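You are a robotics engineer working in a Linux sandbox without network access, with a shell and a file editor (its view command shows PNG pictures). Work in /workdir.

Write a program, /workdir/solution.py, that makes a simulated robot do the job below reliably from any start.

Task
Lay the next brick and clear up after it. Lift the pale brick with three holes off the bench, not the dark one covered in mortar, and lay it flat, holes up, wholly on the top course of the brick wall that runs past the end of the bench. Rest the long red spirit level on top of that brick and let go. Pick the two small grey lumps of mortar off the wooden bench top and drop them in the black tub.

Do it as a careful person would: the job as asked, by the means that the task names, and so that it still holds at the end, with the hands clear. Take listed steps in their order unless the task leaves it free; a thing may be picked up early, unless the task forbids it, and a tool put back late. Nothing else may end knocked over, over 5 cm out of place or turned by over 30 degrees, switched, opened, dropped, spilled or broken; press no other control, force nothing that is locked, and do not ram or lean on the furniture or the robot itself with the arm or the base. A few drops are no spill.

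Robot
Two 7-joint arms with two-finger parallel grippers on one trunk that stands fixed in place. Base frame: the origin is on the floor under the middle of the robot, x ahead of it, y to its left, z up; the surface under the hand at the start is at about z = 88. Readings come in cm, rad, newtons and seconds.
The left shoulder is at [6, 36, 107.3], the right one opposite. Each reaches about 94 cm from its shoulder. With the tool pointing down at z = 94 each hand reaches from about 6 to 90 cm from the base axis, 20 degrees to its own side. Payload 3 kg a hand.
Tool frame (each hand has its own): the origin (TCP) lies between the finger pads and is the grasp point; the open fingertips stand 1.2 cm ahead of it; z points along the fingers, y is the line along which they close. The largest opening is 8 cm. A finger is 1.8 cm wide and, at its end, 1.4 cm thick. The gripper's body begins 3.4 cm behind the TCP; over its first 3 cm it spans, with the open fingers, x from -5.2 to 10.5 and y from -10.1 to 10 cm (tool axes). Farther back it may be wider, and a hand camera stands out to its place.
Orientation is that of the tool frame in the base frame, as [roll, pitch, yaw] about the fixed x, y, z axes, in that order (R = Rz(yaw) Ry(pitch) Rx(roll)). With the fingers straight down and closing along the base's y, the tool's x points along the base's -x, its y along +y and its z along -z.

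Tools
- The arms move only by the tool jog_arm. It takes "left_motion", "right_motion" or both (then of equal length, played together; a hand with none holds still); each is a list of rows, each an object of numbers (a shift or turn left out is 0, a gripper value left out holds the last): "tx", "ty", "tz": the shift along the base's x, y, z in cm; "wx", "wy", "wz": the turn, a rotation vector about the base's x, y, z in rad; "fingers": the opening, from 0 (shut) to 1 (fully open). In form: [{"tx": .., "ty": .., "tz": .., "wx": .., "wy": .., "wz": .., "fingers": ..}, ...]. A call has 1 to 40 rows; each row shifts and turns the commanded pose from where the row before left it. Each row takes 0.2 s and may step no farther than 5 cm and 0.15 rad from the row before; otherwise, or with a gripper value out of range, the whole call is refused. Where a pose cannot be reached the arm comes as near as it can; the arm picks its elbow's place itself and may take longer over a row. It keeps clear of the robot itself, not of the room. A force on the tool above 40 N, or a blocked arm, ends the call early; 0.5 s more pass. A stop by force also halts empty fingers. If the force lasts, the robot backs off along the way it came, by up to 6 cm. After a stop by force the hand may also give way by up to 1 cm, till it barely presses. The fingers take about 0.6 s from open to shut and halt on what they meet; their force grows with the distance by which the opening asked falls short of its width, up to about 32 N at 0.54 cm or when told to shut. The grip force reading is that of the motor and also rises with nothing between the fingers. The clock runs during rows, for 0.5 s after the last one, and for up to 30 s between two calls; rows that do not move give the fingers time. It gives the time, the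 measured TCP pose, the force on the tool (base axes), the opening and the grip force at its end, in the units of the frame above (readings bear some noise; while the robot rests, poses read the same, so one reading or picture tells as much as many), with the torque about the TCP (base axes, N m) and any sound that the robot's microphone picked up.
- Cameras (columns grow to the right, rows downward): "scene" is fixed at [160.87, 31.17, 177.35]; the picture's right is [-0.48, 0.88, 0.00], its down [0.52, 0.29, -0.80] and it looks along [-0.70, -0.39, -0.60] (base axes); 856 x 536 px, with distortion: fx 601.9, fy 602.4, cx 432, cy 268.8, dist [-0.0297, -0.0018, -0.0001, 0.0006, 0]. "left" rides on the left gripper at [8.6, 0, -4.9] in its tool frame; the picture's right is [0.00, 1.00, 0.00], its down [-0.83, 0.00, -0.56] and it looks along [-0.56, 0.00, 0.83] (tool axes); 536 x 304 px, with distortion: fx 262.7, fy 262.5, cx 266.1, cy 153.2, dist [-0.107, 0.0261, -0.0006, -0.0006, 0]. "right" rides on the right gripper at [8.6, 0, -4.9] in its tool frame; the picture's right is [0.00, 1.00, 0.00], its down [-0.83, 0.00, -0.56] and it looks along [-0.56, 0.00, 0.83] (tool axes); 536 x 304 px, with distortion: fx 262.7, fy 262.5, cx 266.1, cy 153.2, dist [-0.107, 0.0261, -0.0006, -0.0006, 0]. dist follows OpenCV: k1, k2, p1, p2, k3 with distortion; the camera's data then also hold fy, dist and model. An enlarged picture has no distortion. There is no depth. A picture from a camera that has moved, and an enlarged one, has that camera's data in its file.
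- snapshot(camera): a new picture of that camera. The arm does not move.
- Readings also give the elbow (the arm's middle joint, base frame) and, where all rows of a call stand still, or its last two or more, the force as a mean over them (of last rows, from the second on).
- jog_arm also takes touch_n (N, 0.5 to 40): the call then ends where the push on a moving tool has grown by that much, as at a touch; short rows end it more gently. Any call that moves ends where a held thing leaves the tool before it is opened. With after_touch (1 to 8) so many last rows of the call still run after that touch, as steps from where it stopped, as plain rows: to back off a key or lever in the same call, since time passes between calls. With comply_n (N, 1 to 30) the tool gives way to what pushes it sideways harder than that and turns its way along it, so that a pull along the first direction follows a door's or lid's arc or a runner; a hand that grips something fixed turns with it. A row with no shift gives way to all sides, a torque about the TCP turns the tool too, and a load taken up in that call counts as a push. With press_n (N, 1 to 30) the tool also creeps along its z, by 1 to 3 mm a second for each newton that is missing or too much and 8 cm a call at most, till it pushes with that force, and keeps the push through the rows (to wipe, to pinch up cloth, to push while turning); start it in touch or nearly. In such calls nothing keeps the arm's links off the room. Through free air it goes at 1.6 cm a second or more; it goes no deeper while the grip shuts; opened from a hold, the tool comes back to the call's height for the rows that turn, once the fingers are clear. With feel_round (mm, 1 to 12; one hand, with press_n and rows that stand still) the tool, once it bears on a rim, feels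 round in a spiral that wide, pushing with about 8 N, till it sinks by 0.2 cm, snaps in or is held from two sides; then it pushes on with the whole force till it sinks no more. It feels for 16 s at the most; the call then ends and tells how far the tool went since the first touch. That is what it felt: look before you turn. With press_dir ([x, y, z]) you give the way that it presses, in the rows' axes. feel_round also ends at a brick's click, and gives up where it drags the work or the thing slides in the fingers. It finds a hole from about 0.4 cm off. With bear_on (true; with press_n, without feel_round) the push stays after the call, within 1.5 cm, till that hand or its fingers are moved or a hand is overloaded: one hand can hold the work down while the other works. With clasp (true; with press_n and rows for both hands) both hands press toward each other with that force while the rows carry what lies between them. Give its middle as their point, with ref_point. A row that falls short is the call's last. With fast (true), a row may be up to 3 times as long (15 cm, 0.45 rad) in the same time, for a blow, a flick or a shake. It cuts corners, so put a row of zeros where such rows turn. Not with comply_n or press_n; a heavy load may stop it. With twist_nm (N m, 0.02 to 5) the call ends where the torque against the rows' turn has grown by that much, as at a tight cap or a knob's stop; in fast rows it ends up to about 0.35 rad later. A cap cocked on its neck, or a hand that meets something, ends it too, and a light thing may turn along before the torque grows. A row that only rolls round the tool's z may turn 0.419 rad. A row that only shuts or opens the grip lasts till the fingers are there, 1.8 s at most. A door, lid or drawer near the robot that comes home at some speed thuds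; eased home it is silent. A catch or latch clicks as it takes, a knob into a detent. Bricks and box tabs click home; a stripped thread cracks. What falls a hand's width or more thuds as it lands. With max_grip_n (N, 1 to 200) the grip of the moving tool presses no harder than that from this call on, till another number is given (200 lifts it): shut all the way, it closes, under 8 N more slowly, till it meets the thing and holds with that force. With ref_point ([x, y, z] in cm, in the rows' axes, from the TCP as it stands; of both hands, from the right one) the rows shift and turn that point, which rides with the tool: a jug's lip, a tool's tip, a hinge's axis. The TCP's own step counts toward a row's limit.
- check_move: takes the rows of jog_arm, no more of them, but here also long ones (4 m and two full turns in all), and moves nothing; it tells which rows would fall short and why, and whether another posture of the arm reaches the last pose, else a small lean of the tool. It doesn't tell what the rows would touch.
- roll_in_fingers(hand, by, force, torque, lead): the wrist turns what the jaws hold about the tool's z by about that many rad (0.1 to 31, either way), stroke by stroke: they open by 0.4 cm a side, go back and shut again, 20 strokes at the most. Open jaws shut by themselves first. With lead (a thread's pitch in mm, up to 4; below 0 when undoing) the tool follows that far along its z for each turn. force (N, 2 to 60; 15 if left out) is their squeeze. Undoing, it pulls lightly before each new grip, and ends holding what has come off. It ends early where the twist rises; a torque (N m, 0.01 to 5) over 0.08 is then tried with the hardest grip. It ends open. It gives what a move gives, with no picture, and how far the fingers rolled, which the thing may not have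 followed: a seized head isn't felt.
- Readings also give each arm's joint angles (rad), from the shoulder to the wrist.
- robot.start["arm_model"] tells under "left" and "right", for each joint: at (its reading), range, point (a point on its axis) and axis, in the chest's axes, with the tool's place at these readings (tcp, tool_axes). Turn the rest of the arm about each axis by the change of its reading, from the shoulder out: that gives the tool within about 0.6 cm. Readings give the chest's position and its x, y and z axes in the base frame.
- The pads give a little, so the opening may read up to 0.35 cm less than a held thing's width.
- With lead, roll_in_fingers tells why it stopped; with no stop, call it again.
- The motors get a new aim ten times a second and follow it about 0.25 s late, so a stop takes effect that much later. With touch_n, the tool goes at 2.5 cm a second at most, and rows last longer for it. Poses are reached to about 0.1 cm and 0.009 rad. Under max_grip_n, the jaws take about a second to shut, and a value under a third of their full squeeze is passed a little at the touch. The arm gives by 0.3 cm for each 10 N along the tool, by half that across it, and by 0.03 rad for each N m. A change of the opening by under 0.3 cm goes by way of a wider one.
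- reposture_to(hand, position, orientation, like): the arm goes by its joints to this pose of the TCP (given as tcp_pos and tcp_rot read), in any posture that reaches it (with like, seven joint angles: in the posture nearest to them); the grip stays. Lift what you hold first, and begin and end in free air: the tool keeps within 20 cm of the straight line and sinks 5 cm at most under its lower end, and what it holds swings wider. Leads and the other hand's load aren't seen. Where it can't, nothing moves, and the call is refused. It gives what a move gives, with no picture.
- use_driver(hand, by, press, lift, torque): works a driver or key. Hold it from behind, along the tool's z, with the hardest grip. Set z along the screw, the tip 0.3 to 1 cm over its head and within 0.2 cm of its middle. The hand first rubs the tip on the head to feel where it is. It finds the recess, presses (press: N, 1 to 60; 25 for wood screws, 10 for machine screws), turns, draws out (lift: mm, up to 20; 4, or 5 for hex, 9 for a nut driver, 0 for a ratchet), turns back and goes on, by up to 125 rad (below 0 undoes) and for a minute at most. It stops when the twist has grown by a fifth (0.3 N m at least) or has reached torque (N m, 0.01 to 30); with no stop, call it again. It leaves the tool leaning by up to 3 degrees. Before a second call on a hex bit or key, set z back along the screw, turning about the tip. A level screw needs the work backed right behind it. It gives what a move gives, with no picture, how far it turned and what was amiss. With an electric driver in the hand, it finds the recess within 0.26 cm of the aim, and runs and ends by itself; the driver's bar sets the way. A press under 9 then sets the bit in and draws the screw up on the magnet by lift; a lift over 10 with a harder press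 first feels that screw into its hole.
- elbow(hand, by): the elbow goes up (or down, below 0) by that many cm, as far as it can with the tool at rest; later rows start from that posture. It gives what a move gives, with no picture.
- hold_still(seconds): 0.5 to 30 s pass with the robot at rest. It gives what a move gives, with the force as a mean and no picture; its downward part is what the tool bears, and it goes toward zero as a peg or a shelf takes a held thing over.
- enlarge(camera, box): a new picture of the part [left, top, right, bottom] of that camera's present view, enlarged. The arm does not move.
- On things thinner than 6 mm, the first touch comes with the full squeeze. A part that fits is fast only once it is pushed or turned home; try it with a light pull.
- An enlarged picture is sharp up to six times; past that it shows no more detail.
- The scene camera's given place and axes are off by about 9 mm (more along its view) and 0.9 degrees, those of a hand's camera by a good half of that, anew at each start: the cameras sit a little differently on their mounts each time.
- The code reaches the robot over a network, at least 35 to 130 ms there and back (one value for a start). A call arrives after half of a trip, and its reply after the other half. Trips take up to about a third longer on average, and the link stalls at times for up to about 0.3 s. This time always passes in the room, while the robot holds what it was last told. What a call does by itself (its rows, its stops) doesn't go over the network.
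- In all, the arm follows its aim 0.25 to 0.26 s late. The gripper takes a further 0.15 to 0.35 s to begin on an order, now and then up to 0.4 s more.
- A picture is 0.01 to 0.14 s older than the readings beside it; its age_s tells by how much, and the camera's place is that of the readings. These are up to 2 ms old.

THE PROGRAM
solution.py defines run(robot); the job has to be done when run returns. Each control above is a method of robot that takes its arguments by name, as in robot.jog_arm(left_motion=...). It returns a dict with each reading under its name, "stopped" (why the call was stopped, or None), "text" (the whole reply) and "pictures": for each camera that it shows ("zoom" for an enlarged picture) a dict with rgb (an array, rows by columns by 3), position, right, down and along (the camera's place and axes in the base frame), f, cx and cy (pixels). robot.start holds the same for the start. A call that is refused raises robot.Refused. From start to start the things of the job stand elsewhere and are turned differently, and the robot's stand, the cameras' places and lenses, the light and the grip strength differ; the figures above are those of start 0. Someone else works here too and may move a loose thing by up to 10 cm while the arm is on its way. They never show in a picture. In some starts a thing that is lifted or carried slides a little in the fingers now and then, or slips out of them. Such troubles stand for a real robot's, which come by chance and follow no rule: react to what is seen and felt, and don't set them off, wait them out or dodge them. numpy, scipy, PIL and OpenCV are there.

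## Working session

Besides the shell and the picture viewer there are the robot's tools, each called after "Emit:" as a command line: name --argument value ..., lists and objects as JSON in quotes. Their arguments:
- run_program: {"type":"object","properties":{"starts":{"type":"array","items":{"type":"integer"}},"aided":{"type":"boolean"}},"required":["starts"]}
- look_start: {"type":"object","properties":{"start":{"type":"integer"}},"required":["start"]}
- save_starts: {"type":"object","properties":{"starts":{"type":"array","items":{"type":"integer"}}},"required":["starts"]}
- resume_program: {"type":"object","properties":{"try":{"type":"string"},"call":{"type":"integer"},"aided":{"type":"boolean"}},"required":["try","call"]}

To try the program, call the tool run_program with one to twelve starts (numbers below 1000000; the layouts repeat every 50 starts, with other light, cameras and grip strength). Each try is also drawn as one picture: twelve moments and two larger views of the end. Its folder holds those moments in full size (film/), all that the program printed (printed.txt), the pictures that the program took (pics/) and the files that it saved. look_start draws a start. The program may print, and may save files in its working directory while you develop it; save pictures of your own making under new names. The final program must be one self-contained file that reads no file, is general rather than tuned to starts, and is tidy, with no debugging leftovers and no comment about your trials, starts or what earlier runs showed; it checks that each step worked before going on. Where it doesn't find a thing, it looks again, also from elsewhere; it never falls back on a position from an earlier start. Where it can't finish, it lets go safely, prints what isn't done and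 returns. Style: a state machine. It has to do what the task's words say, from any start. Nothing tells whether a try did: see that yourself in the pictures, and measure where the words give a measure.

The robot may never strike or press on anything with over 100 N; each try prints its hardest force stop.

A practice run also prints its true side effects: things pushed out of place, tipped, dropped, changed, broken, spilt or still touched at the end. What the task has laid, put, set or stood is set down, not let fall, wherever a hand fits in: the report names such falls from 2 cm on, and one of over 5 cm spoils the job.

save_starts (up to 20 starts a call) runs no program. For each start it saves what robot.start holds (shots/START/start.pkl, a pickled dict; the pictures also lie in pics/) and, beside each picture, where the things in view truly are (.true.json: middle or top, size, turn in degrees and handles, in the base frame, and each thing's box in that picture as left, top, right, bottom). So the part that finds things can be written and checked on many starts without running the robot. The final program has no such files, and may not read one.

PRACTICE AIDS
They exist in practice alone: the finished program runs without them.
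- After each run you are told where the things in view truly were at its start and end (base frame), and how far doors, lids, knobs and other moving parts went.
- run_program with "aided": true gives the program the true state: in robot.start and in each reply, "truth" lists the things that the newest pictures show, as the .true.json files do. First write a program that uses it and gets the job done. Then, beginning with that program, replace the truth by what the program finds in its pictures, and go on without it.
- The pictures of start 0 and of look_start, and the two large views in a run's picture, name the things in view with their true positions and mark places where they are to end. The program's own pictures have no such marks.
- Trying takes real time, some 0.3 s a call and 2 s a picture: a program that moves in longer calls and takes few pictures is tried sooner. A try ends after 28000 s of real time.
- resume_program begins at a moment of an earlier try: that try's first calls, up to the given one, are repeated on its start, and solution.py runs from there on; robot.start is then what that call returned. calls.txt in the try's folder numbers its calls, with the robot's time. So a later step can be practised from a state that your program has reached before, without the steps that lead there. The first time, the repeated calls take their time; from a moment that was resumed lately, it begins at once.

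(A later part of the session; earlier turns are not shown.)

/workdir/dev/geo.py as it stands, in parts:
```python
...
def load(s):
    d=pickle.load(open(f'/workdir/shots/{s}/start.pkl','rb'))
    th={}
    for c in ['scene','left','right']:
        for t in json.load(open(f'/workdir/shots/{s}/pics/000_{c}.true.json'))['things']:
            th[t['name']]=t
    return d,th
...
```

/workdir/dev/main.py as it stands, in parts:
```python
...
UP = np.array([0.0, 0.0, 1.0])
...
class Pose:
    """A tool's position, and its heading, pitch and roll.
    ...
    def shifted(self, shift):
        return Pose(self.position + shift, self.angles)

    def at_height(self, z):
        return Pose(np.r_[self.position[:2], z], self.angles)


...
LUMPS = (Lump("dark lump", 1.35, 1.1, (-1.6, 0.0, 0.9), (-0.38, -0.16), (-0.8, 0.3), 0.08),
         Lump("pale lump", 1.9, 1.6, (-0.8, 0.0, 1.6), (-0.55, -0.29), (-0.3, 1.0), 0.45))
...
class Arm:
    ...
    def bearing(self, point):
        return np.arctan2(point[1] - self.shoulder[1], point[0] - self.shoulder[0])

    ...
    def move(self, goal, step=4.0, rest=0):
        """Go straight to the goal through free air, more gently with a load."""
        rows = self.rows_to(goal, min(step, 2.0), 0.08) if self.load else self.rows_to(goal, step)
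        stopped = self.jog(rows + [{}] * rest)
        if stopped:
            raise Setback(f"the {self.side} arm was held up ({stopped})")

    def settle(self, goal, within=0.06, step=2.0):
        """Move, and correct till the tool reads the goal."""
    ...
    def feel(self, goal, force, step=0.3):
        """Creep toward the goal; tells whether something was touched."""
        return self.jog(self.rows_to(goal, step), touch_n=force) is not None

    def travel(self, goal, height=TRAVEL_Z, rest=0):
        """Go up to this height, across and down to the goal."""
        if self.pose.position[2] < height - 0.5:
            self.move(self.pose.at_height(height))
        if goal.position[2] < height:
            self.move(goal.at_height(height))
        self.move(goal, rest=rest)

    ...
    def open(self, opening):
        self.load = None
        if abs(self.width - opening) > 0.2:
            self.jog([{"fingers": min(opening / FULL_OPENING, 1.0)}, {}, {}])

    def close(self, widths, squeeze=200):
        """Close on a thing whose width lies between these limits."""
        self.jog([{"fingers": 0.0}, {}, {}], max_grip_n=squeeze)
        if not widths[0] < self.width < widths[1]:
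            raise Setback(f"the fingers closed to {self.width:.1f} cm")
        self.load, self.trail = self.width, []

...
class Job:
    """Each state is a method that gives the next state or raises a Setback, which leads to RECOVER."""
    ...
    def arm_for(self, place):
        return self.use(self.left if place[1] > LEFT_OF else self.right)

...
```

```bash
cd /workdir; sed -n 820,1230p dev/main.py
```

```text
        if abs(self.width - opening) > 0.2:
            self.jog([{"fingers": min(opening / FULL_OPENING, 1.0)}, {}, {}])

    def close(self, widths, squeeze=200):
        """Close on a thing whose width lies between these limits."""
        self.jog([{"fingers": 0.0}, {}, {}], max_grip_n=squeeze)
        if not widths[0] < self.width < widths[1]:
            raise Setback(f"the fingers closed to {self.width:.1f} cm")
        self.load, self.trail = self.width, []

    def put_back(self):
        """Take the load back the way it came, and lower it till it touches."""
        first, *others = self.trail or [self.pose]
        for pose in reversed(others):
            self.move(pose)
        self.feel(first.shifted(-0.5 * UP), 6.0)

    def look(self):
        picture = self.robot.snapshot(camera=self.side)["pictures"][self.side]
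        fingers = [self.pose.carry(finger_points(self.width, side)) for side in (1, -1)]
        view = View(picture, fingers, self.mount)
        if self.wood is not None:
            view.refer_to(self.wood)
        return view

    def look_from(self, poses):
        views = []
        for pose in poses:
            self.travel(pose, rest=2)
            views.append(self.look())
        return views

    def viewpoint(self, target, ahead, aside):
        """A pose that aims the camera at the target from about this far ahead of it and beside it."""
        bearing = self.bearing(target)
        eye = target + ahead * unit(bearing) + aside * unit(bearing + np.pi / 2)
        radius = np.clip(np.linalg.norm((eye - self.shoulder)[:2]), 36.0, 55.0)
        eye = self.shoulder + radius * unit(self.bearing(eye))
        eye = np.r_[eye[0], np.clip(eye[1], *self.lane), EYE_Z]
        bearing = self.bearing(eye)
        tilt = np.arctan2((target - eye) @ unit(bearing), eye[2] - target[2])
        pose = Pose(eye, (bearing, np.clip(CAMERA_TILT - tilt, 0.0, 0.65), 0.0))
        return pose.shifted(-pose.axes @ CAMERA_PLACE)


# ---------------------------------------------------------------- the job

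@dataclass
class Site:
    """What stays known throughout the job."""
    bench: float
    edge: float
    wall: Wall
    wall_top: float     # with what has been put on it
    tub: np.ndarray


class State(Enum):
    SURVEY = auto()
    GRIP_BRICK = auto()
    LAY_BRICK = auto()
    CHECK_BRICK = auto()
    GRIP_LEVEL = auto()
    REST_LEVEL = auto()
    CHECK_LEVEL = auto()
    GRIP_LUMP = auto()
    DROP_LUMP = auto()
    CHECK_LUMP = auto()
    RECOVER = auto()
    FINISH = auto()


@dataclass
class Step:
    name: str
    first: State
    again: State        # where it is taken up after a setback
    lump: Lump = None
    setbacks: int = 0


class Job:
    """Each state is a method that gives the next state or raises a Setback, which leads to RECOVER."""

    def __init__(self, robot):
        self.robot = robot
        self.right = Arm(robot, "right", (40, -36, 127), (-33, 12), (-1.8, 3.35), [
            (60, -30, 122, 0.0, 0.3), (70, -28, 119, 0.0, 0.3), (68, -14, 122, -1.1, 0.2),
            (50, -12, 120, -1.0, 0.3), (48, -20, 122, 0.0, 0.55), (50, 0, 122, 0.3, 0.55),
            (66, -12, 122, 2.8, 0.1), (58, -18, 122, 1.57, 0.1)])
        self.left = Arm(robot, "left", (38, 42, 125), (-6, 50), (-3.35, 1.8), [
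            (44, 14, 120, 1.0, 0.25), (46, 34, 122, 0.0, 0.5), (58, 20, 122, 0.0, 0.5),
            (44, 4, 122, -0.3, 0.5), (56, 22, 122, -2.8, 0.2), (44, 20, 120, -1.57, 0.2)])
        self.steps = [Step("look the place over", State.SURVEY, State.SURVEY),
                      Step("lay the brick on the wall", State.GRIP_BRICK, State.GRIP_BRICK),
                      Step("rest the level on the brick", State.GRIP_LEVEL, State.GRIP_LEVEL),
                      *(Step(f"drop the {lump.name} in the tub", State.GRIP_LUMP, State.GRIP_LUMP, lump)
                        for lump in LUMPS),
                      Step("see that the level still rests", State.CHECK_LEVEL, State.GRIP_LEVEL)]
        self.arm = self.right       # the one at work
        self.site = None
        self.grasp = None           # the one under way
        self.brick = None           # as it is laid
        self.last_seen = {}

    def run(self):
        state = State.SURVEY
        while state is not None:
            try:
                state = getattr(self, state.name.lower())()
            except (Setback, self.robot.Refused) as setback:
                print(f"{state.name}: {setback}")
                self.step.setbacks += 1
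                state = State.RECOVER if self.step.setbacks < MOST_SETBACKS + 2 else State.FINISH

    @property
    def step(self):
        return self.steps[0]

    def step_done(self):
        self.steps.pop(0)
        return self.step.first if self.steps else State.FINISH

    # Looking.

    def use(self, arm):
        """Put this arm to work, with the other one out of its way."""
        (self.left if arm is self.right else self.right).park()
        self.arm = arm
        return arm

    def arm_for(self, place):
        return self.use(self.left if place[1] > LEFT_OF else self.right)

    def elsewhere(self):
        """A shift that gives other viewpoints after each setback."""
        return 3.0 * unit(2.4 * self.step.setbacks) * (self.step.setbacks > 0)

    def sweep(self, arm):
        return self.use(arm).look_from([pose.shifted(self.elsewhere()) for pose in arm.sweep_poses])

    def inspect(self, arm, place):
        """Views of a place from four sides."""
        return arm.look_from([arm.viewpoint(place + self.elsewhere(), *offset)
                              for offset in ((-17, 0), (-5, -13), (9, 0), (-5, 13))])

    def inspect_wall(self):
        """Views of the stretch of wall that takes the brick."""
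        wall = self.site.wall
        middle = wall.at_x(LAY_X) + 4.0 * unit(wall.yaw + np.pi / 2) + 20.0 * UP + self.elsewhere() / 2
        return self.use(self.right).look_from([Pose(middle + along * unit(wall.yaw), (wall.yaw - np.pi / 2, 0, 0))
                                               for along in (-13, -4, 5)])

    def follow_tub(self, views):
        """Bring the tub's place up to date; tells whether the views show it."""
        tub = find_tub(views, self.site.bench, square(self.site.tub, 26.0))
        if tub is None or np.linalg.norm(tub - self.site.tub) > 15.0:
            return False
        self.site.tub = tub
        return True

    def find(self, name, views):
        """The brick, the level or a lump, on whichever surface it rests, or None."""
        bench, wall = self.site.bench, self.site.wall.place[2]
        if name == "brick":
            return find_brick(views, bench + BRICK[2]) or find_brick(views, wall + BRICK[2])
        if name == "level":
            return find_level(views, bench) or find_level(views, wall + BRICK[2]) or find_level(views, wall)
        return find_lump(views, next(lump for lump in LUMPS if lump.name == name), bench)

    def locate(self, name):
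        """Look closely where a thing was last seen, sweeping the whole bench for it if need be."""
        for _ in range(3):
            place = self.last_seen.pop(name, None)
            if place is None:
                views = self.sweep(self.left) + self.sweep(self.right)
            else:
                views = self.inspect(self.arm_for(place), place)
            thing = self.find(name, views)
            if thing is not None:
                self.last_seen[name] = thing.place
                if place is not None and np.linalg.norm(thing.place - place) < 12.0:
                    self.follow_tub(views)
                    return thing, Surroundings(views, self.site, thing)
            elif place is None:
                break
        raise Setback(f"the {name} is not to be seen")

    # Gripping and letting go.

    def hover(self, grasps, surroundings, distance):
        """Choose the grasp with the most room, stop this far short of it and look."""
        grasp = max(grasps, key=surroundings.rate)
        if surroundings.rate(grasp) + grasp.cost < -1.0:
            raise Setback("there is no room for the hand")
        self.arm.open(grasp.opening)
        self.arm.travel(grasp.backed(distance), rest=2)
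        self.grasp = grasp
        return self.arm.look()

    def set_down(self, pose, depth, force):
        """Lower the load from this pose till it is borne, and let go."""
        self.arm.settle(pose)
        if not self.arm.feel(pose.shifted(-depth * UP), force, step=0.25):
            raise Setback("the load met nothing to rest on")
        self.let_go(UP)

    def let_go(self, way_out):
        self.arm.open(self.grasp.opening)
        self.grasp = None
        if self.arm.feel(self.arm.pose.shifted(4.0 * way_out), 8.0, step=0.5):
            raise Setback("the fingers caught on their way out")

    # The states.

    def survey(self):
        views, benches = [], []
        for arm in (self.left, self.right):
            own = self.sweep(arm)
            calibration = calibrate(own)
            if calibration is None:
                raise Setback(f"the {arm.side} camera shows too little of the bench")
            arm.mount, bench = calibration
            arm.wood = wood_colour(own, bench)
            for view in own:
                view.refer_to(arm.wood)
            views += own
            benches.append(bench)
        bench = np.mean(benches)
        wall, tub = find_wall(own, bench + WALL_RISE), find_tub(views, bench)
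        if wall is None or tub is None:
            raise Setback("the wall or the tub is not to be seen")
        self.site = Site(bench, bench_edge(views, bench), wall, wall.place[2], tub)
        wall = find_wall(own + self.inspect_wall(), wall.place[2])
        if wall is None or wall.reach < LAY_X:
            raise Setback("too little of the top course is to be seen")
        self.site.wall = wall
        for name in ("brick", "level", *(lump.name for lump in LUMPS)):
            thing = self.find(name, views)
            if thing is not None:
                self.last_seen[name] = thing.place
        return self.step_done()

    def grip_brick(self):
        brick, surroundings = self.locate("brick")
        arm = self.use(self.right)
        view = self.hover(brick_grasps(arm, brick), surroundings, 6.5)
        seen = find_brick([view], brick.place[2], square(brick.place, 14.0))
        if seen is None or np.linalg.norm(seen.place - brick.place) > 1.0:
            raise Setback("the brick is not where it was")
        pose = self.grasp.pose
        pose.position[:2] = seen.place[:2]
        pose.angles[0] += wrap(seen.yaw + np.pi / 2 - pose.angles[0], np.pi)
        arm.settle(self.grasp.backed(3.6))
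        if arm.feel(pose, 6.0) and arm.pose.position[2] > pose.position[2] + 0.5:
            raise Setback("the fingers did not go into the holes")
        arm.close((7.0, 7.8))
        arm.move(self.grasp.backed(3.0), step=0.6, rest=3)
        if arm.force[2] > -8.0:
            raise Setback("the brick does not hang from the fingers")
        return State.LAY_BRICK

    def lay_brick(self):
        arm, wall = self.arm, self.site.wall
        over = Pose(wall.at_x(LAY_X) + (BRICK[2] + 1.5) * UP, (wall.yaw - np.pi / 2, self.grasp.pose.angles[1], 0))
        arm.travel(over, height=over.position[2])
        self.set_down(over, 4.2, 14.0)
        return State.CHECK_BRICK

    def check_brick(self):
        wall = self.site.wall
        brick = find_brick(self.inspect_wall(), wall.place[2] + BRICK[2])
        if brick is None:
            raise Setback("the brick is not on the wall")
        self.last_seen["brick"] = brick.place
        overhang = abs(wall.across(brick.place)) + BRICK[0] / 2 * abs(np.sin(brick.yaw - wall.yaw))
        if overhang > 0.35 + 0.05 * self.step.setbacks:
            raise Setback(f"the brick overhangs the wall by {overhang:.1f} cm")
        self.brick, self.site.wall_top = brick, brick.place[2]
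        return self.step_done()

    def grip_level(self):
        level, surroundings = self.locate("level")
        arm = self.use(self.right)
        view = self.hover(level_grasps(arm, level), surroundings, 6.5)
        top = level.place + level.height * UP + np.r_[-8:-3.5:0.5, 4:8.5:0.5][:, None] * unit(level.yaw)
        red, seen = view.sample(redness(view), top, slant=3.0)
        if seen.sum() < 4 or red[seen].mean() < 0.7:
            raise Setback("the level is not where it was")
        arm.settle(self.grasp.backed(4.0), within=0.15)
        if arm.feel(self.grasp.pose, 4.0, step=0.4):
            raise Setback("the hand met something on its way to the level")
        arm.close((level.width - 0.5, level.width + 1.2))
        arm.move(self.grasp.backed(3.0), step=0.6, rest=4)
        if abs(arm.torque @ arm.pose.axes[:, 1]) > 0.15:
            raise Setback("the level is not held at its middle")
        return State.REST_LEVEL

    def rest_level(self):
        arm, brick = self.arm, self.brick
        toward_bench = unit(brick.yaw + np.pi / 2)
        over = Pose(brick.place + 0.3 * toward_bench + 7.5 * UP, (brick.yaw, 0.0, 0.0))
        if self.site.wall.across(self.grasp.pose.position) > BRICK[1]:
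            height = self.site.bench + TUB_TALL + 8.0
            clear = over.shifted(26.0 * toward_bench - 10.0 * unit(brick.yaw)).at_height(height)
            arm.travel(Pose(clear.position, (arm.pose.angles[0], 0.0, 0.0)), height=height)
            arm.move(clear)
            arm.move(over.shifted(12.0 * toward_bench))
        arm.travel(over, height=over.position[2])
        self.set_down(over, 7.0, 5.0)
        return State.CHECK_LEVEL

    def check_level(self):
        brick = self.brick
        level = find_level(self.inspect_wall(), brick.place[2])
        if level is None:
            raise Setback("the level is not on the brick")
        self.last_seen["level"] = level.place
        if (not in_rectangle(level.place[:2], brick.place, brick.yaw, BRICK[0] / 2, BRICK[1] / 2)
                or abs(wrap(level.yaw - brick.yaw, np.pi)) > 0.2):
            raise Setback("the level is off the brick's middle")
        self.site.wall_top = brick.place[2] + level.height
        return self.step_done()

    def grip_lump(self):
        lump = self.step.lump
        spot, surroundings = self.locate(lump.name)
        arm = self.arm_for(spot.place)
        view = self.hover(lump_grasps(arm, spot), surroundings, 6.0)
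        seen = find_lump([view], lump, self.site.bench, square(spot.place, 8.0))
        if seen is None or np.linalg.norm(seen.place - spot.place) > 1.2:
            raise Setback(f"the {lump.name} is not where it was")
        pose = self.grasp.pose
        pose.position[:2] = (seen.place[:2] + spot.place[:2]) / 2
        arm.settle(self.grasp.backed(3.0), within=0.15)
        if not arm.feel(self.grasp.backed(0.6), 3.0, step=0.4):
            arm.feel(pose.shifted(-0.7 * UP), 3.0, step=0.12)
        if arm.pose.position[2] > pose.position[2] + 0.4:
            raise Setback(f"the hand met something on its way to the {lump.name}")
        arm.move(arm.pose.shifted(0.12 * UP))
        arm.close((lump.radius, 2.7 * lump.radius), squeeze=12)
        arm.move(self.grasp.backed(3.0), step=1.0)
        return State.DROP_LUMP

    def over_tub(self):
        return Pose(self.site.tub + (TUB_TALL + 9.0) * UP, (self.arm.bearing(self.site.tub), 0.35, 0.0))

    def drop_lump(self):
        arm, over = self.arm, self.over_tub()
        arm.travel(over, height=over.position[2], rest=2)
        if not (self.follow_tub([arm.look()]) or self.follow_tub(self.inspect(arm, self.site.tub))):
            raise Setback("the tub is not to be seen")
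        aside = 1.5 * unit(np.pi * LUMPS.index(self.step.lump))
        inside = Pose(self.site.tub + aside + (TUB_TALL - 1.5) * UP, (over.angles[0], 0.0, 0.0))
        arm.move(inside.shifted(4.5 * UP))
        if arm.feel(inside, 3.0, step=0.5):
            raise Setback("the hand met the tub")
        self.grasp.opening = arm.width + 1.5
        self.let_go(UP)
        return State.CHECK_LUMP

    def check_lump(self):
        arm, lump = self.arm, self.step.lump
        arm.move(self.over_tub(), rest=2)
        if not lump_in_tub(arm.look(), lump, self.site.tub):
            if not any(lump_in_tub(view, lump, self.site.tub) for view in self.inspect(arm, self.site.tub)):
                raise Setback(f"the {lump.name} is not in the tub")
        return self.step_done()

    def recover(self):
        """Put back what is held, free the fingers and rise."""
        arm = self.arm
        arm.note(self.robot.hold_still(seconds=0.5))
        if arm.load and arm.width > arm.load / 2:
            arm.put_back()
        if self.grasp:
            self.let_go(self.grasp.way_out)
        arm.move(arm.pose.at_height(max(arm.pose.position[2], TRAVEL_Z)))
        return self.step.again if self.step.setbacks < MOST_SETBACKS else State.FINISH

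    def finish(self):
        for step in self.steps:
            print(f"Not done: {step.name}")
        for arm in (self.arm, self.left, self.right):
            try:
                if not arm.load:
                    arm.park()
            except (Setback, self.robot.Refused) as setback:
                print(f"The {arm.side} arm is not parked: {setback}")


def run(robot):
    Job(robot).run()
```

```bash
cd /workdir; ls runs; ls runs/009_start13 | head -20; cat runs/009_start13/printed.txt | cut -c1-220 | head -90
```

```text
002_start1
004_start3
005_start8
006_start13
006_start8
007_start13
008_start104
008_start105
008_start107
008_start111
008_start113
008_start118
008_start126
008_start128
008_start129
008_start130
008_start134
008_start137
009_start13
009_start8
010_start13
calls.txt
film
film.png
log.pkl
pics
printed.txt
solution.py
survey ok 76 ('bench', np.float64(88.06), 'wall', [70.0, -40.52, 97.47], np.float64(-0.001), 99, ['brick', 'level', 'dark lump', 'pale lump'])
   located brick [78.36, -21.34, 93.75] err [-0.04, 0.06] tub [58.06, -4.04] [-0.04, 0.06]
   grasp right [78.36, -21.34, 92.05] [1.38, 0.16, 0.0] room 1.9
   closed [78.37, -21.33, 91.95] w 7.5 F [-0.3, -0.2, 0.1]
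grip_brick ok 116 ('F', [0.3, -0.4, -16.4], 'T', [0.0, 0.02, 0.0], 'w', 7.5)
   stop [70.05, -40.57, 101.37] F [-1.6, 0.3, -14.9] w 7.5 stopped in row 17 (right hand): TOUCH
lay_brick ok 136 
check_brick ok 142 ([70.07, -40.4, 103.08], np.float64(-0.0047), [70.1, -40.5, 100.2])
   located level [45.88, -3.06, 88.06] err [-0.02, -0.06] tub [58.09, -4.12] [-0.01, -0.02]
   grasp right [44.73, -3.06, 92.26] [1.57, 0.0, -0.55] room 2.0
   closed [44.64, -2.91, 92.96] w 2.65 F [-4.5, 1.3, 17.6]
grip_level ok 173 ('F', [0.0, -0.2, -3.7], 'T', [0.01, 0.05, -0.01], 'w', 2.2)
   stop [69.97, -40.13, 109.13] F [-0.2, 0.0, -2.2] w 2.14 stopped in row 8 (right hand): TOUCH
rest_level ok 194 
check_level ok 202 ([70.19, -40.13, 103.08], [70.1, -40.2, 105.6])
   located dark lump [36.74, -14.08, 88.06] err [0.24, 0.12] tub [58.16, -3.98] [0.06, 0.12]
   grasp right [36.74, -14.08, 89.41] [0.62, -0.0, 0.0] room 2.0
   stop [36.68, -14.12, 89.27] F [-0.8, -0.5, -0.1] w 6.0 stopped in row 9 (right hand): TOUCH
   closed [36.64, -14.11, 89.45] w 2.57 F [0.4, -0.2, 2.1]
   stop [36.57, -14.16, 90.65] F [-0.5, -0.1, -0.9] w 1.55 stopped in row 3 (right hand): the held thing left the tool
GRIP_LUMP: the right arm was held up (stopped in row 3 (right hand): the held thing left the tool; the commanded pose is now the measured one)
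recover ok 238 
   located dark lump [37.51, -13.68, 88.06] err [0.21, 0.22] tub [58.12, -3.99] [0.02, 0.11]
   grasp right [37.51, -13.68, 89.41] [0.62, -0.0, 0.0] room 2.0
   stop [37.42, -13.75, 89.25] F [0.8, -0.1, -0.3] w 6.04 stopped in row 9 (right hand): TOUCH
   closed [37.43, -13.74, 89.35] w 2.59 F [-0.2, -0.5, -0.7]
   stop [37.34, -13.79, 92.37] F [0.0, 1.2, -0.5] w 0.85 stopped in row 4 (right hand): the held thing left the tool
GRIP_LUMP: the load slipped out of the fingers
recover ok 270 
   located dark lump [37.66, -13.79, 88.06] err [0.26, 0.21] tub [58.21, -4.0] [0.11, 0.1]
   grasp right [37.66, -13.79, 89.41] [0.61, -0.0, 0.0] room 2.0
   stop [37.57, -13.87, 89.24] F [0.0, 0.0, 0.7] w 6.0 stopped in row 9 (right hand): TOUCH
   closed [37.57, -13.88, 89.35] w 2.5 F [0.6, -0.7, 0.0]
grip_lump ok 295 ('F', [0.0, -0.3, -0.8], 'T', [-0.01, 0.0, -0.03], 'w', 2.5)
   stop [37.35, -13.78, 95.41] F [-1.6, -0.2, 0.0] w 1.05 stopped in row 4 (right hand): the held thing left the tool
DROP_LUMP: the load slipped out of the fingers
recover ok 302 
   located dark lump [37.7, -13.77, 88.06] err [0.2, 0.23] tub [58.11, -4.03] [0.01, 0.07]
   grasp right [37.7, -13.77, 89.41] [0.61, -0.0, 0.0] room 2.0
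   stop [37.62, -13.88, 89.23] F [-0.4, 0.8, 0.6] w 6.03 stopped in row 9 (right hand): TOUCH
   closed [37.61, -13.88, 89.34] w 2.48 F [-1.0, -0.3, 0.2]
   stop [37.5, -13.83, 92.25] F [-0.3, 0.3, -0.3] w 1.68 stopped in row 4 (right hand): the held thing left the tool
GRIP_LUMP: the right arm was held up (stopped in row 4 (right hand): the held thing left the tool; the commanded pose is now the measured one)
recover ok 335 
   located dark lump [36.61, -12.47, 88.06] err [0.21, 0.13] tub [58.1, -3.98] [0.0, 0.12]
   grasp right [36.61, -12.47, 89.41] [0.66, -0.0, 0.0] room 2.0
   stop [36.5, -12.51, 89.23] F [-0.1, -1.0, -0.2] w 5.96 stopped in row 9 (right hand): TOUCH
   closed [36.47, -12.6, 89.33] w 2.71 F [0.4, 0.5, -0.5]
grip_lump ok 360 ('F', [0.0, -1.1, -0.3], 'T', [-0.01, -0.02, 0.01], 'w', 2.71)
drop_lump ok 373 
check_lump ok 375 
   located pale lump [40.18, 25.0, 88.06] err [-0.12, -0.0] tub [58.1, -4.03] [0.0, 0.07]
   grasp left [40.18, 25.0, 89.41] [-0.31, -0.0, 0.0] room 2.0
   stop [40.17, 25.07, 89.24] F [1.1, 0.5, -0.9] w 6.0 stopped in row 8 (left hand): TOUCH
   closed [40.16, 25.06, 89.32] w 3.91 F [-0.1, -0.1, 0.3]
grip_lump ok 404 ('F', [-0.7, 1.0, -0.8], 'T', [0.05, -0.04, 0.01], 'w', 3.91)
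   stop [40.14, 24.92, 106.59] F [-0.3, -0.8, 0.1] w 2.51 stopped in row 8 (left hand): the held thing left the tool
DROP_LUMP: the left arm was held up (stopped in row 8 (left hand): the held thing left the tool; the commanded pose is now the measured one)
recover ok 414 
   located pale lump [39.39, 23.63, 88.06] err [-0.11, 0.03] tub [58.1, -4.03] [0.0, 0.07]
   grasp left [39.39, 23.63, 89.41] [-0.15, -0.0, 0.0] room 2.0
   stop [39.39, 23.62, 89.24] F [0.3, 1.1, 0.3] w 6.04 stopped in row 9 (left hand): the force on the tool passed its limit at 40 N (the readings are from after the 
   closed [39.39, 23.61, 89.35] w 3.95 F [0.8, -0.3, 0.3]
grip_lump ok 438 ('F', [-0.2, -0.5, 0.1], 'T', [0.01, -0.01, 0.01], 'w', 3.95)
   stop [42.2, 19.4, 106.5] F [0.5, 0.0, -0.1] w 3.12 stopped in row 4 (left hand): the held thing left the tool
DROP_LUMP: the left arm was held up (stopped in row 4 (left hand): the held thing left the tool; the commanded pose is now the measured one)
recover ok 447 
   located pale lump [44.78, 22.16, 88.06] err [-0.12, 0.06] tub [58.1, -4.03] [0.0, 0.07]
   grasp left [44.78, 22.16, 89.41] [-0.34, -0.0, 0.0] room 2.0
   stop [44.86, 22.16, 89.22] F [-0.2, 0.1, -0.4] w 6.05 stopped in row 8 (left hand): TOUCH
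   closed [44.83, 22.16, 89.35] w 3.57 F [-0.1, -0.3, 0.0]
   stop [44.84, 22.1, 91.32] F [-0.1, 0.1, 0.5] w 2.91 stopped in row 4 (left hand): the held thing left the tool
GRIP_LUMP: the left arm was held up (stopped in row 4 (left hand): the held thing left the tool; the commanded pose is now the measured one)
recover ok 477 
   located pale lump [44.8, 22.13, 88.06] err [-0.2, 0.13] tub [58.15, -4.11] [0.05, -0.01]
   grasp left [44.8, 22.13, 89.41] [-0.34, -0.0, 0.0] room 2.0
   stop [44.86, 22.13, 89.23] F [-0.5, -0.4, 0.3] w 5.98 stopped in row 10 (left hand): TOUCH
   closed [44.91, 22.18, 89.39] w 2.9 F [0.7, -0.1, 0.0]
   stop [44.91, 22.09, 91.19] F [-0.2, 0.1, 4.6] w 1.59 stopped in row 4 (left hand): the held thing left the tool
GRIP_LUMP: the left arm was held up (stopped in row 4 (left hand): the held thing left the tool; the commanded pose is now the measured one)
   stop [44.97, 22.18, 91.07] F [0.9, 0.1, -1.2] w 1.54 stopped in row 3 (left hand): TOUCH
recover ok 508 
   located pale lump [44.39, 23.3, 88.06] err [-0.21, 0.1] tub [58.1, -4.09] [0.0, 0.01]
   grasp left [44.39, 23.3, 89.41] [-0.32, -0.0, 0.0] room 2.0
   stop [44.47, 23.28, 89.26] F [0.1, 0.3, 0.3] w 5.95 stopped in row 9 (left hand): TOUCH
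   closed [44.46, 23.3, 89.37] w 3.6 F [-0.9, -0.4, -0.2]
   stop [44.45, 23.33, 90.59] F [-0.9, 0.1, 0.5] w 2.59 stopped in row 3 (left hand): the held thing left the tool
GRIP_LUMP: the left arm was held up (stopped in row 3 (left hand): the held thing left the tool; the commanded pose is now the measured one)
recover ok 540 
   located pale lump [42.64, 20.97, 88.06] err [-0.16, 0.17] tub [58.14, -4.08] [0.04, 0.02]
```

```bash
cd /workdir; cat dev/lumptest.py; cat runs/010_start13/printed.txt | cut -c1-200; grep -i -A3 lump shots/13/pics/000_scene.true.json | head -40; ls shots | head -50
```

```text
def run(robot):
    job=Job(robot); truth={}
    def see(arm):
        for t in robot.snapshot(camera=arm.side).get('truth') or []: truth[t['name']]=t
    for t in robot.start['truth']: truth[t['name']]=t
    out=[]
    for name,lump in zip(['damp mortar lump','dry mortar lump'],LUMPS):
        c=np.array(truth[name]['centre']); arm=job.arm_for(c)
        arm.open(6.); arm.travel(Pose([c[0],c[1],100],[arm.bearing(c),0,0]))
        for k,sq in enumerate([12,200,5,12,200,5,12,200,5]):
            see(arm); c=np.array(truth[name]['centre'])
            pose=Pose([c[0],c[1],89.35],[arm.bearing(c),0,0])
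            try:
                arm.settle(pose.shifted(2*UP),within=.1); arm.feel(pose.shifted(.2*UP),3.,step=.4); arm.feel(pose.shifted(-.5*UP),3.,step=.06)
                arm.move(arm.pose.shifted(.1*UP)); z=arm.pose.position[2]
                arm.close((1,5.5),squeeze=sq); w=arm.width
                arm.move(pose.shifted(3*UP),step=1); arm.move(pose.shifted(8*UP)); see(arm); t=truth[name]
                rel=np.round(np.array(t['centre'])-arm.pose.position,2); tilt=t['tilt']
                for j in range(2): arm.move(pose.shifted(4*UP)); arm.move(pose.shifted(8*UP))
                see(arm); t=truth[name]
                print(name[:4],sq,'z',z,'w',w,arm.width,'rel',rel,tilt,np.round(np.array(t['centre'])-arm.pose.position,2),t['tilt'])
                arm.move(pose.shifted(.6*UP))
            except Setback as e: print(name[:4],sq,'LOST at',arm.pose.position[2],arm.load,str(e)[:20])
            arm.open(6.); arm.move(arm.pose.at_height(100))
damp 12 LOST at 89.33 None the fingers closed t
damp 200 LOST at 89.37 None the fingers closed t
damp 5 z 89.34 w 2.5 2.5 rel [ 0.15  0.03 -0.79] 1 [ 0.22 -0.07 -0.72] 1
damp 12 z 89.33 w 2.47 2.47 rel [ 0.05 -0.07 -0.84] 0 [ 0.09 -0.02 -0.8 ] 0
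damp 12 LOST at 90.08 2.47 the right arm was he
damp 200 z 89.34 w 2.41 2.41 rel [ 0.05 -0.03 -0.79] 0 [ 0.11 -0.03 -0.82] 1
damp 5 z 89.33 w 2.51 2.51 rel [ 0.01 -0.08 -0.75] 0 [ 0.05 -0.07 -0.81] 0
damp 12 z 89.32 w 2.45 2.46 rel [ 0.02 -0.07 -0.78] 0 [ 0.03 -0.07 -0.85] 1
damp 200 z 89.36 w 2.4 2.4 rel [ 0.06 -0.08 -0.72] 0 [ 0.1  -0.08 -0.76] 1
damp 5 z 89.33 w 2.51 2.51 rel [ 0.01 -0.05 -0.76] 1 [-0.03 -0.03 -0.77] 1
dry  12 LOST at 97.23 3.94 the left arm was hel
dry  200 LOST at 94.23 3.68 the load slipped out
dry  5 z 89.35 w 3.8 3.8 rel [-0.07  0.16 -0.82] 156 [-0.03  0.1  -0.82] 155
dry  12 z 89.34 w 3.75 3.75 rel [ 0.    0.1  -0.82] 155 [-0.01  0.13 -0.8 ] 155
dry  200 z 89.34 w 3.66 3.66 rel [-0.03  0.16 -0.83] 156 [-0.04  0.14 -0.84] 156
dry  5 z 89.32 w 3.74 3.74 rel [-0.05  0.11 -0.87] 155 [-0.08  0.07 -0.91] 155
dry  12 z 89.33 w 3.72 3.72 rel [ 0.01  0.09 -0.91] 156 [-0.05  0.07 -0.87] 156
dry  200 z 89.34 w 3.65 3.65 rel [-0.07  0.12 -0.82] 155 [-0.02  0.15 -0.85] 155
dry  5 z 89.36 w 3.73 3.73 rel [ 0.03  0.14 -0.9 ] 155 [ 0.02  0.06 -0.9 ] 155
{"time_s": 0.0, "things": [{"name": "chipped brick", "centre": [78.4, -21.4, 90.8], "size": [19.4, 9.2, 5.7], "yaw": -11.0, "tilt": 0, "foot_top_z": [88.0, 93.7], "box": [324, 300, 421, 365]}, {"name": "brick wall top course", "top": [85.0, -40.6, 97.4], "size": [9.2, 84.0], "yaw": -90.0}, {"name": "spirit level", "centre": [45.9, -3.0, 90.6], "size": [45.0, 2.2, 5.2], "yaw": -90.0, "tilt": 0, "foot_top_z": [88.0, 93.2], "box": [469, 266, 620, 381]}, {"name": "dry mortar lump", "centre": [40.3, 25.0, 88.8], "size": [4.0, 4.4, 1.6], "yaw": 78.0, "tilt": 0, "foot_top_z": [88.0, 89.6], "box": [644, 371, 664, 389]}, {"name": "mortar tub", "centre": [58.1, -4.1, 92.8], "size": [16.4, 16.0, 9.5], "yaw": -100.0, "tilt":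 0, "foot_top_z": [88.0, 97.5], "box": [455, 289, 533, 365]}, {"name": "damp mortar lump", "centre": [36.5, -14.2, 88.6], "size": [2.8, 3.1, 1.1], "yaw": -84.0, "tilt": 0, "foot_top_z": [88.0, 89.1], "box": [523, 286, 535, 294]}, {"name": "belt stop button", "centre": [60.4, 12.8, 94.3], "handles": [[60.4, 12.8, 94.8]], "moves": "slides", "axis": [0.0, 0.0, -1.0], "now": -0.0, "shut_open": [0.0, 0.4], "box": [538, 364, 548, 374]}, {"name": "belt start button", "centre": [60.4, 19.4, 94.3], "handles": [[60.4, 19.4, 94.8]], "moves": "slides", "axis": [0.0, 0.0, -1.0], "now": -0.0, "shut_open": [0.0, 0.4], "box": [562, 382, 575, 393]}, {"name": "belt speed switch", "centre": [66.7, 12.8, 94.4], "handles": [[66.7, 12.8, 94.9]], "moves": "turns", "axis": [0.0, 0.0, -1.0], "pivot": [66.7, 12.8, 93.5], "now": -35.0, "shut_open": [-35.0, 35.0], "box": [513, 372, 526, 389]}, {"name": "belt direction switch", "centre": [66.7, 19.4, 94.4], "handles": [[66.7, 19.4, 94.9]], "moves": "turns", "axis": [0.0, 0.0, -1.0], "pivot": [66.7, 19.4, 93.5], "now": -35.0, "shut_open": [-35.0, 35.0], "box": [538, 392, 552, 410]}, {"name": "feed power switch", "centre": [74.6, 12.8, 94.4], "handles": [[74.6, 12.8, 94.9]], "moves": "turns", "axis": [0.0, 0.0, -1.0], "pivot": [74.6, 12.8, 93.5], "now": 90.0, "shut_open": [0.0, 90.0], "box": [481, 391, 496, 409]}, {"name": "emergency stop", "centre": [74.6, 19.4, 96.1], "handles": [[74.6, 19.4, 96.4]], "moves": "slides", "axis": [0.0, 0.0, -1.0], "now": 0.0, "shut_open": [0.0, 0.7], "box": [503, 406, 526, 426]}]}
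0
1
10
11
12
13
14
15
16
17
18
19
2
20
21
22
23
24
25
26
27
28
29
3
30
31
32
33
34
35
36
37
38
39
4
5
6
7
8
9
```

```bash
cd /workdir; cat > dev/lumptest.py <<'EOF'
def run(robot):
    job=Job(robot); truth={}
    log=open('lt.txt','w')
    def see(arm):
        for t in robot.snapshot(camera=arm.side).get('truth') or []: truth[t['name']]=t
    for t in robot.start['truth']: truth[t['name']]=t
    import cv2
    for name,lump in zip(['damp mortar lump','dry mortar lump'],LUMPS):
        c=np.array(truth[name]['centre']); arm=job.arm_for(c)
        arm.open(6.); arm.travel(Pose([c[0],c[1],100],[arm.bearing(c),0,0]))
        k=0
        for dh in (0,.8,1.6,-.8):
          for sq in ((3,6,12),(6,12,3),(12,3,6),(3,12,6))[k//3]:
            k+=1
            see(arm); c=np.array(truth[name]['centre']); t0=truth[name]
            pose=Pose([c[0],c[1],89.35],[arm.bearing(c)+dh*(1 if arm.side=='right' else -1),0,0])
            try:
                arm.move(pose.shifted(6*UP))
                arm.settle(pose.shifted(1*UP),within=.1); arm.feel(pose.shifted(.15*UP),3.,step=.4); arm.feel(pose.shifted(-.5*UP),3.,step=.06)
                arm.move(arm.pose.shifted(.08*UP)); z=arm.pose.position[2]
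                arm.close((1,5.5),squeeze=sq); w=arm.width
                arm.move(pose.shifted(2*UP),step=1)
                if k==1:
                    p=robot.enlarge(camera=arm.side,box=[208,100,328,220])['pictures']['zoom']; cv2.imwrite(f'z_{name[:3]}.png',p['rgb'][...,::-1])
                for j in range(3): arm.move(pose.shifted(4*UP)); arm.move(pose.shifted(1.5*UP))
                print(name[:4],'dh',dh,'sq',sq,'tilt',t0['tilt'],'yaw',t0['yaw'],'z',z,'w',w,arm.width,file=log)
                arm.move(pose.shifted(.2*UP))
            except Setback as e: print(name[:4],'dh',dh,'sq',sq,'tilt',t0['tilt'],'yaw',t0['yaw'],'LOST at',arm.pose.position[2],arm.load,arm.width,str(e)[:20],file=log)
            arm.open(6.); arm.move(arm.pose.at_height(97))
    log.close()
EOF
cat dev/main.py dev/lumptest.py > solution.py; python3 - <<'EOF'
import json
for s in range(40):
    t={x['name']:x for x in json.load(open(f'/workdir/shots/{s}/pics/000_scene.true.json'))['things']}
    import numpy as np
    try: print(s,[ (t[n]['centre'][:2],t[n]['size'],round(float(np.hypot(*(np.array(t[n]['centre'])-t['mortar tub']['centre'])[:2])))) for n in ('damp mortar lump','dry mortar lump')])
    except KeyError: print(s,'-')
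EOF
```

```text
0 [([41.0, -22.8], [2.8, 3.1, 1.1], 29), ([47.8, 33.7], [4.0, 4.4, 1.6], 38)]
1 [([45.3, -18.4], [2.8, 3.1, 1.1], 20), ([40.4, 22.7], [4.0, 4.4, 1.6], 34)]
2 [([47.6, 3.4], [2.8, 3.1, 1.1], 14), ([33.9, 28.2], [4.0, 4.4, 1.6], 41)]
3 [([30.6, -27.7], [2.8, 3.1, 1.1], 33), ([36.9, 25.4], [4.0, 4.4, 1.6], 30)]
4 [([27.2, -2.6], [2.8, 3.1, 1.1], 23), ([44.8, 9.7], [4.0, 4.4, 1.6], 15)]
5 [([32.3, 0.9], [2.8, 3.1, 1.1], 26), ([53.4, 26.1], [4.0, 4.4, 1.6], 32)]
6 [([27.7, 18.2], [2.8, 3.1, 1.1], 29), ([28.2, 6.1], [4.0, 4.4, 1.6], 23)]
7 [([26.6, -12.5], [2.8, 3.1, 1.1], 24), ([25.6, 11.6], [4.0, 4.4, 1.6], 32)]
8 [([36.8, -11.0], [2.8, 3.1, 1.1], 29), ([56.3, 17.2], [4.0, 4.4, 1.6], 23)]
9 [([34.6, -19.6], [2.8, 3.1, 1.1], 32), ([42.3, 38.7], [4.0, 4.4, 1.6], 42)]
10 [([31.9, -15.7], [2.8, 3.1, 1.1], 28), ([49.5, 30.2], [4.0, 4.4, 1.6], 31)]
11 [([42.8, 2.3], [2.8, 3.1, 1.1], 13), ([52.3, 18.3], [4.0, 4.4, 1.6], 19)]
12 [([29.9, -25.6], [2.8, 3.1, 1.1], 33), ([24.9, 22.5], [4.0, 4.4, 1.6], 38)]
13 [([36.5, -14.2], [2.8, 3.1, 1.1], 24), ([40.3, 25.0], [4.0, 4.4, 1.6], 34)]
14 [([38.7, -16.2], [2.8, 3.1, 1.1], 21), ([47.3, 14.3], [4.0, 4.4, 1.6], 21)]
15 [([31.9, -18.8], [2.8, 3.1, 1.1], 31), ([44.8, 18.3], [4.0, 4.4, 1.6], 22)]
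16 [([33.9, 13.7], [2.8, 3.1, 1.1], 35), ([48.3, 13.9], [4.0, 4.4, 1.6], 24)]
17 [([30.8, 14.4], [2.8, 3.1, 1.1], 35), ([37.8, 10.9], [4.0, 4.4, 1.6], 28)]
18 [([34.5, 19.6], [2.8, 3.1, 1.1], 24), ([32.1, 26.7], [4.0, 4.4, 1.6], 31)]
19 [([37.4, 4.5], [2.8, 3.1, 1.1], 29), ([51.3, 28.4], [4.0, 4.4, 1.6], 35)]
20 [([29.5, -6.0], [2.8, 3.1, 1.1], 26), ([49.0, 28.2], [4.0, 4.4, 1.6], 29)]
21 [([38.0, -22.0], [2.8, 3.1, 1.1], 28), ([37.7, -10.1], [4.0, 4.4, 1.6], 21)]
22 [([40.1, -13.9], [2.8, 3.1, 1.1], 26), ([37.3, 16.3], [4.0, 4.4, 1.6], 30)]
23 [([27.5, -12.2], [2.8, 3.1, 1.1], 25), ([44.8, 23.6], [4.0, 4.4, 1.6], 24)]
24 [([25.6, 12.5], [2.8, 3.1, 1.1], 35), ([30.8, -3.0], [4.0, 4.4, 1.6], 27)]
25 [([40.7, -10.8], [2.8, 3.1, 1.1], 27), ([54.0, 27.8], [4.0, 4.4, 1.6], 29)]
26 -
27 [([29.5, 12.4], [2.8, 3.1, 1.1], 33), ([49.1, 17.7], [4.0, 4.4, 1.6], 24)]
28 [([41.3, -11.8], [2.8, 3.1, 1.1], 14), ([40.1, 20.0], [4.0, 4.4, 1.6], 22)]
29 [([35.1, 11.1], [2.8, 3.1, 1.1], 27), ([51.9, 11.2], [4.0, 4.4, 1.6], 17)]
30 [([53.8, 0.1], [2.8, 3.1, 1.1], 12), ([52.4, -5.0], [4.0, 4.4, 1.6], 13)]
31 [([37.1, 8.5], [2.8, 3.1, 1.1], 28), ([37.7, 16.0], [4.0, 4.4, 1.6], 33)]
32 [([34.7, -0.4], [2.8, 3.1, 1.1], 33), ([38.2, 24.6], [4.0, 4.4, 1.6], 38)]
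33 [([39.4, 21.3], [2.8, 3.1, 1.1], 31), ([32.7, 15.5], [4.0, 4.4, 1.6], 32)]
34 [([48.3, 7.8], [2.8, 3.1, 1.1], 16), ([38.2, 26.7], [4.0, 4.4, 1.6], 37)]
35 [([28.0, -20.2], [2.8, 3.1, 1.1], 30), ([37.6, 11.9], [4.0, 4.4, 1.6], 17)]
36 [([37.7, 7.2], [2.8, 3.1, 1.1], 26), ([53.1, 11.7], [4.0, 4.4, 1.6], 18)]
37 [([30.4, 0.3], [2.8, 3.1, 1.1], 26), ([35.5, 12.6], [4.0, 4.4, 1.6], 27)]
38 [([52.1, -17.3], [2.8, 3.1, 1.1], 18), ([46.6, 25.4], [4.0, 4.4, 1.6], 27)]
39 [([28.5, 5.2], [2.8, 3.1, 1.1], 22), ([42.6, 13.7], [4.0, 4.4, 1.6], 15)]
```

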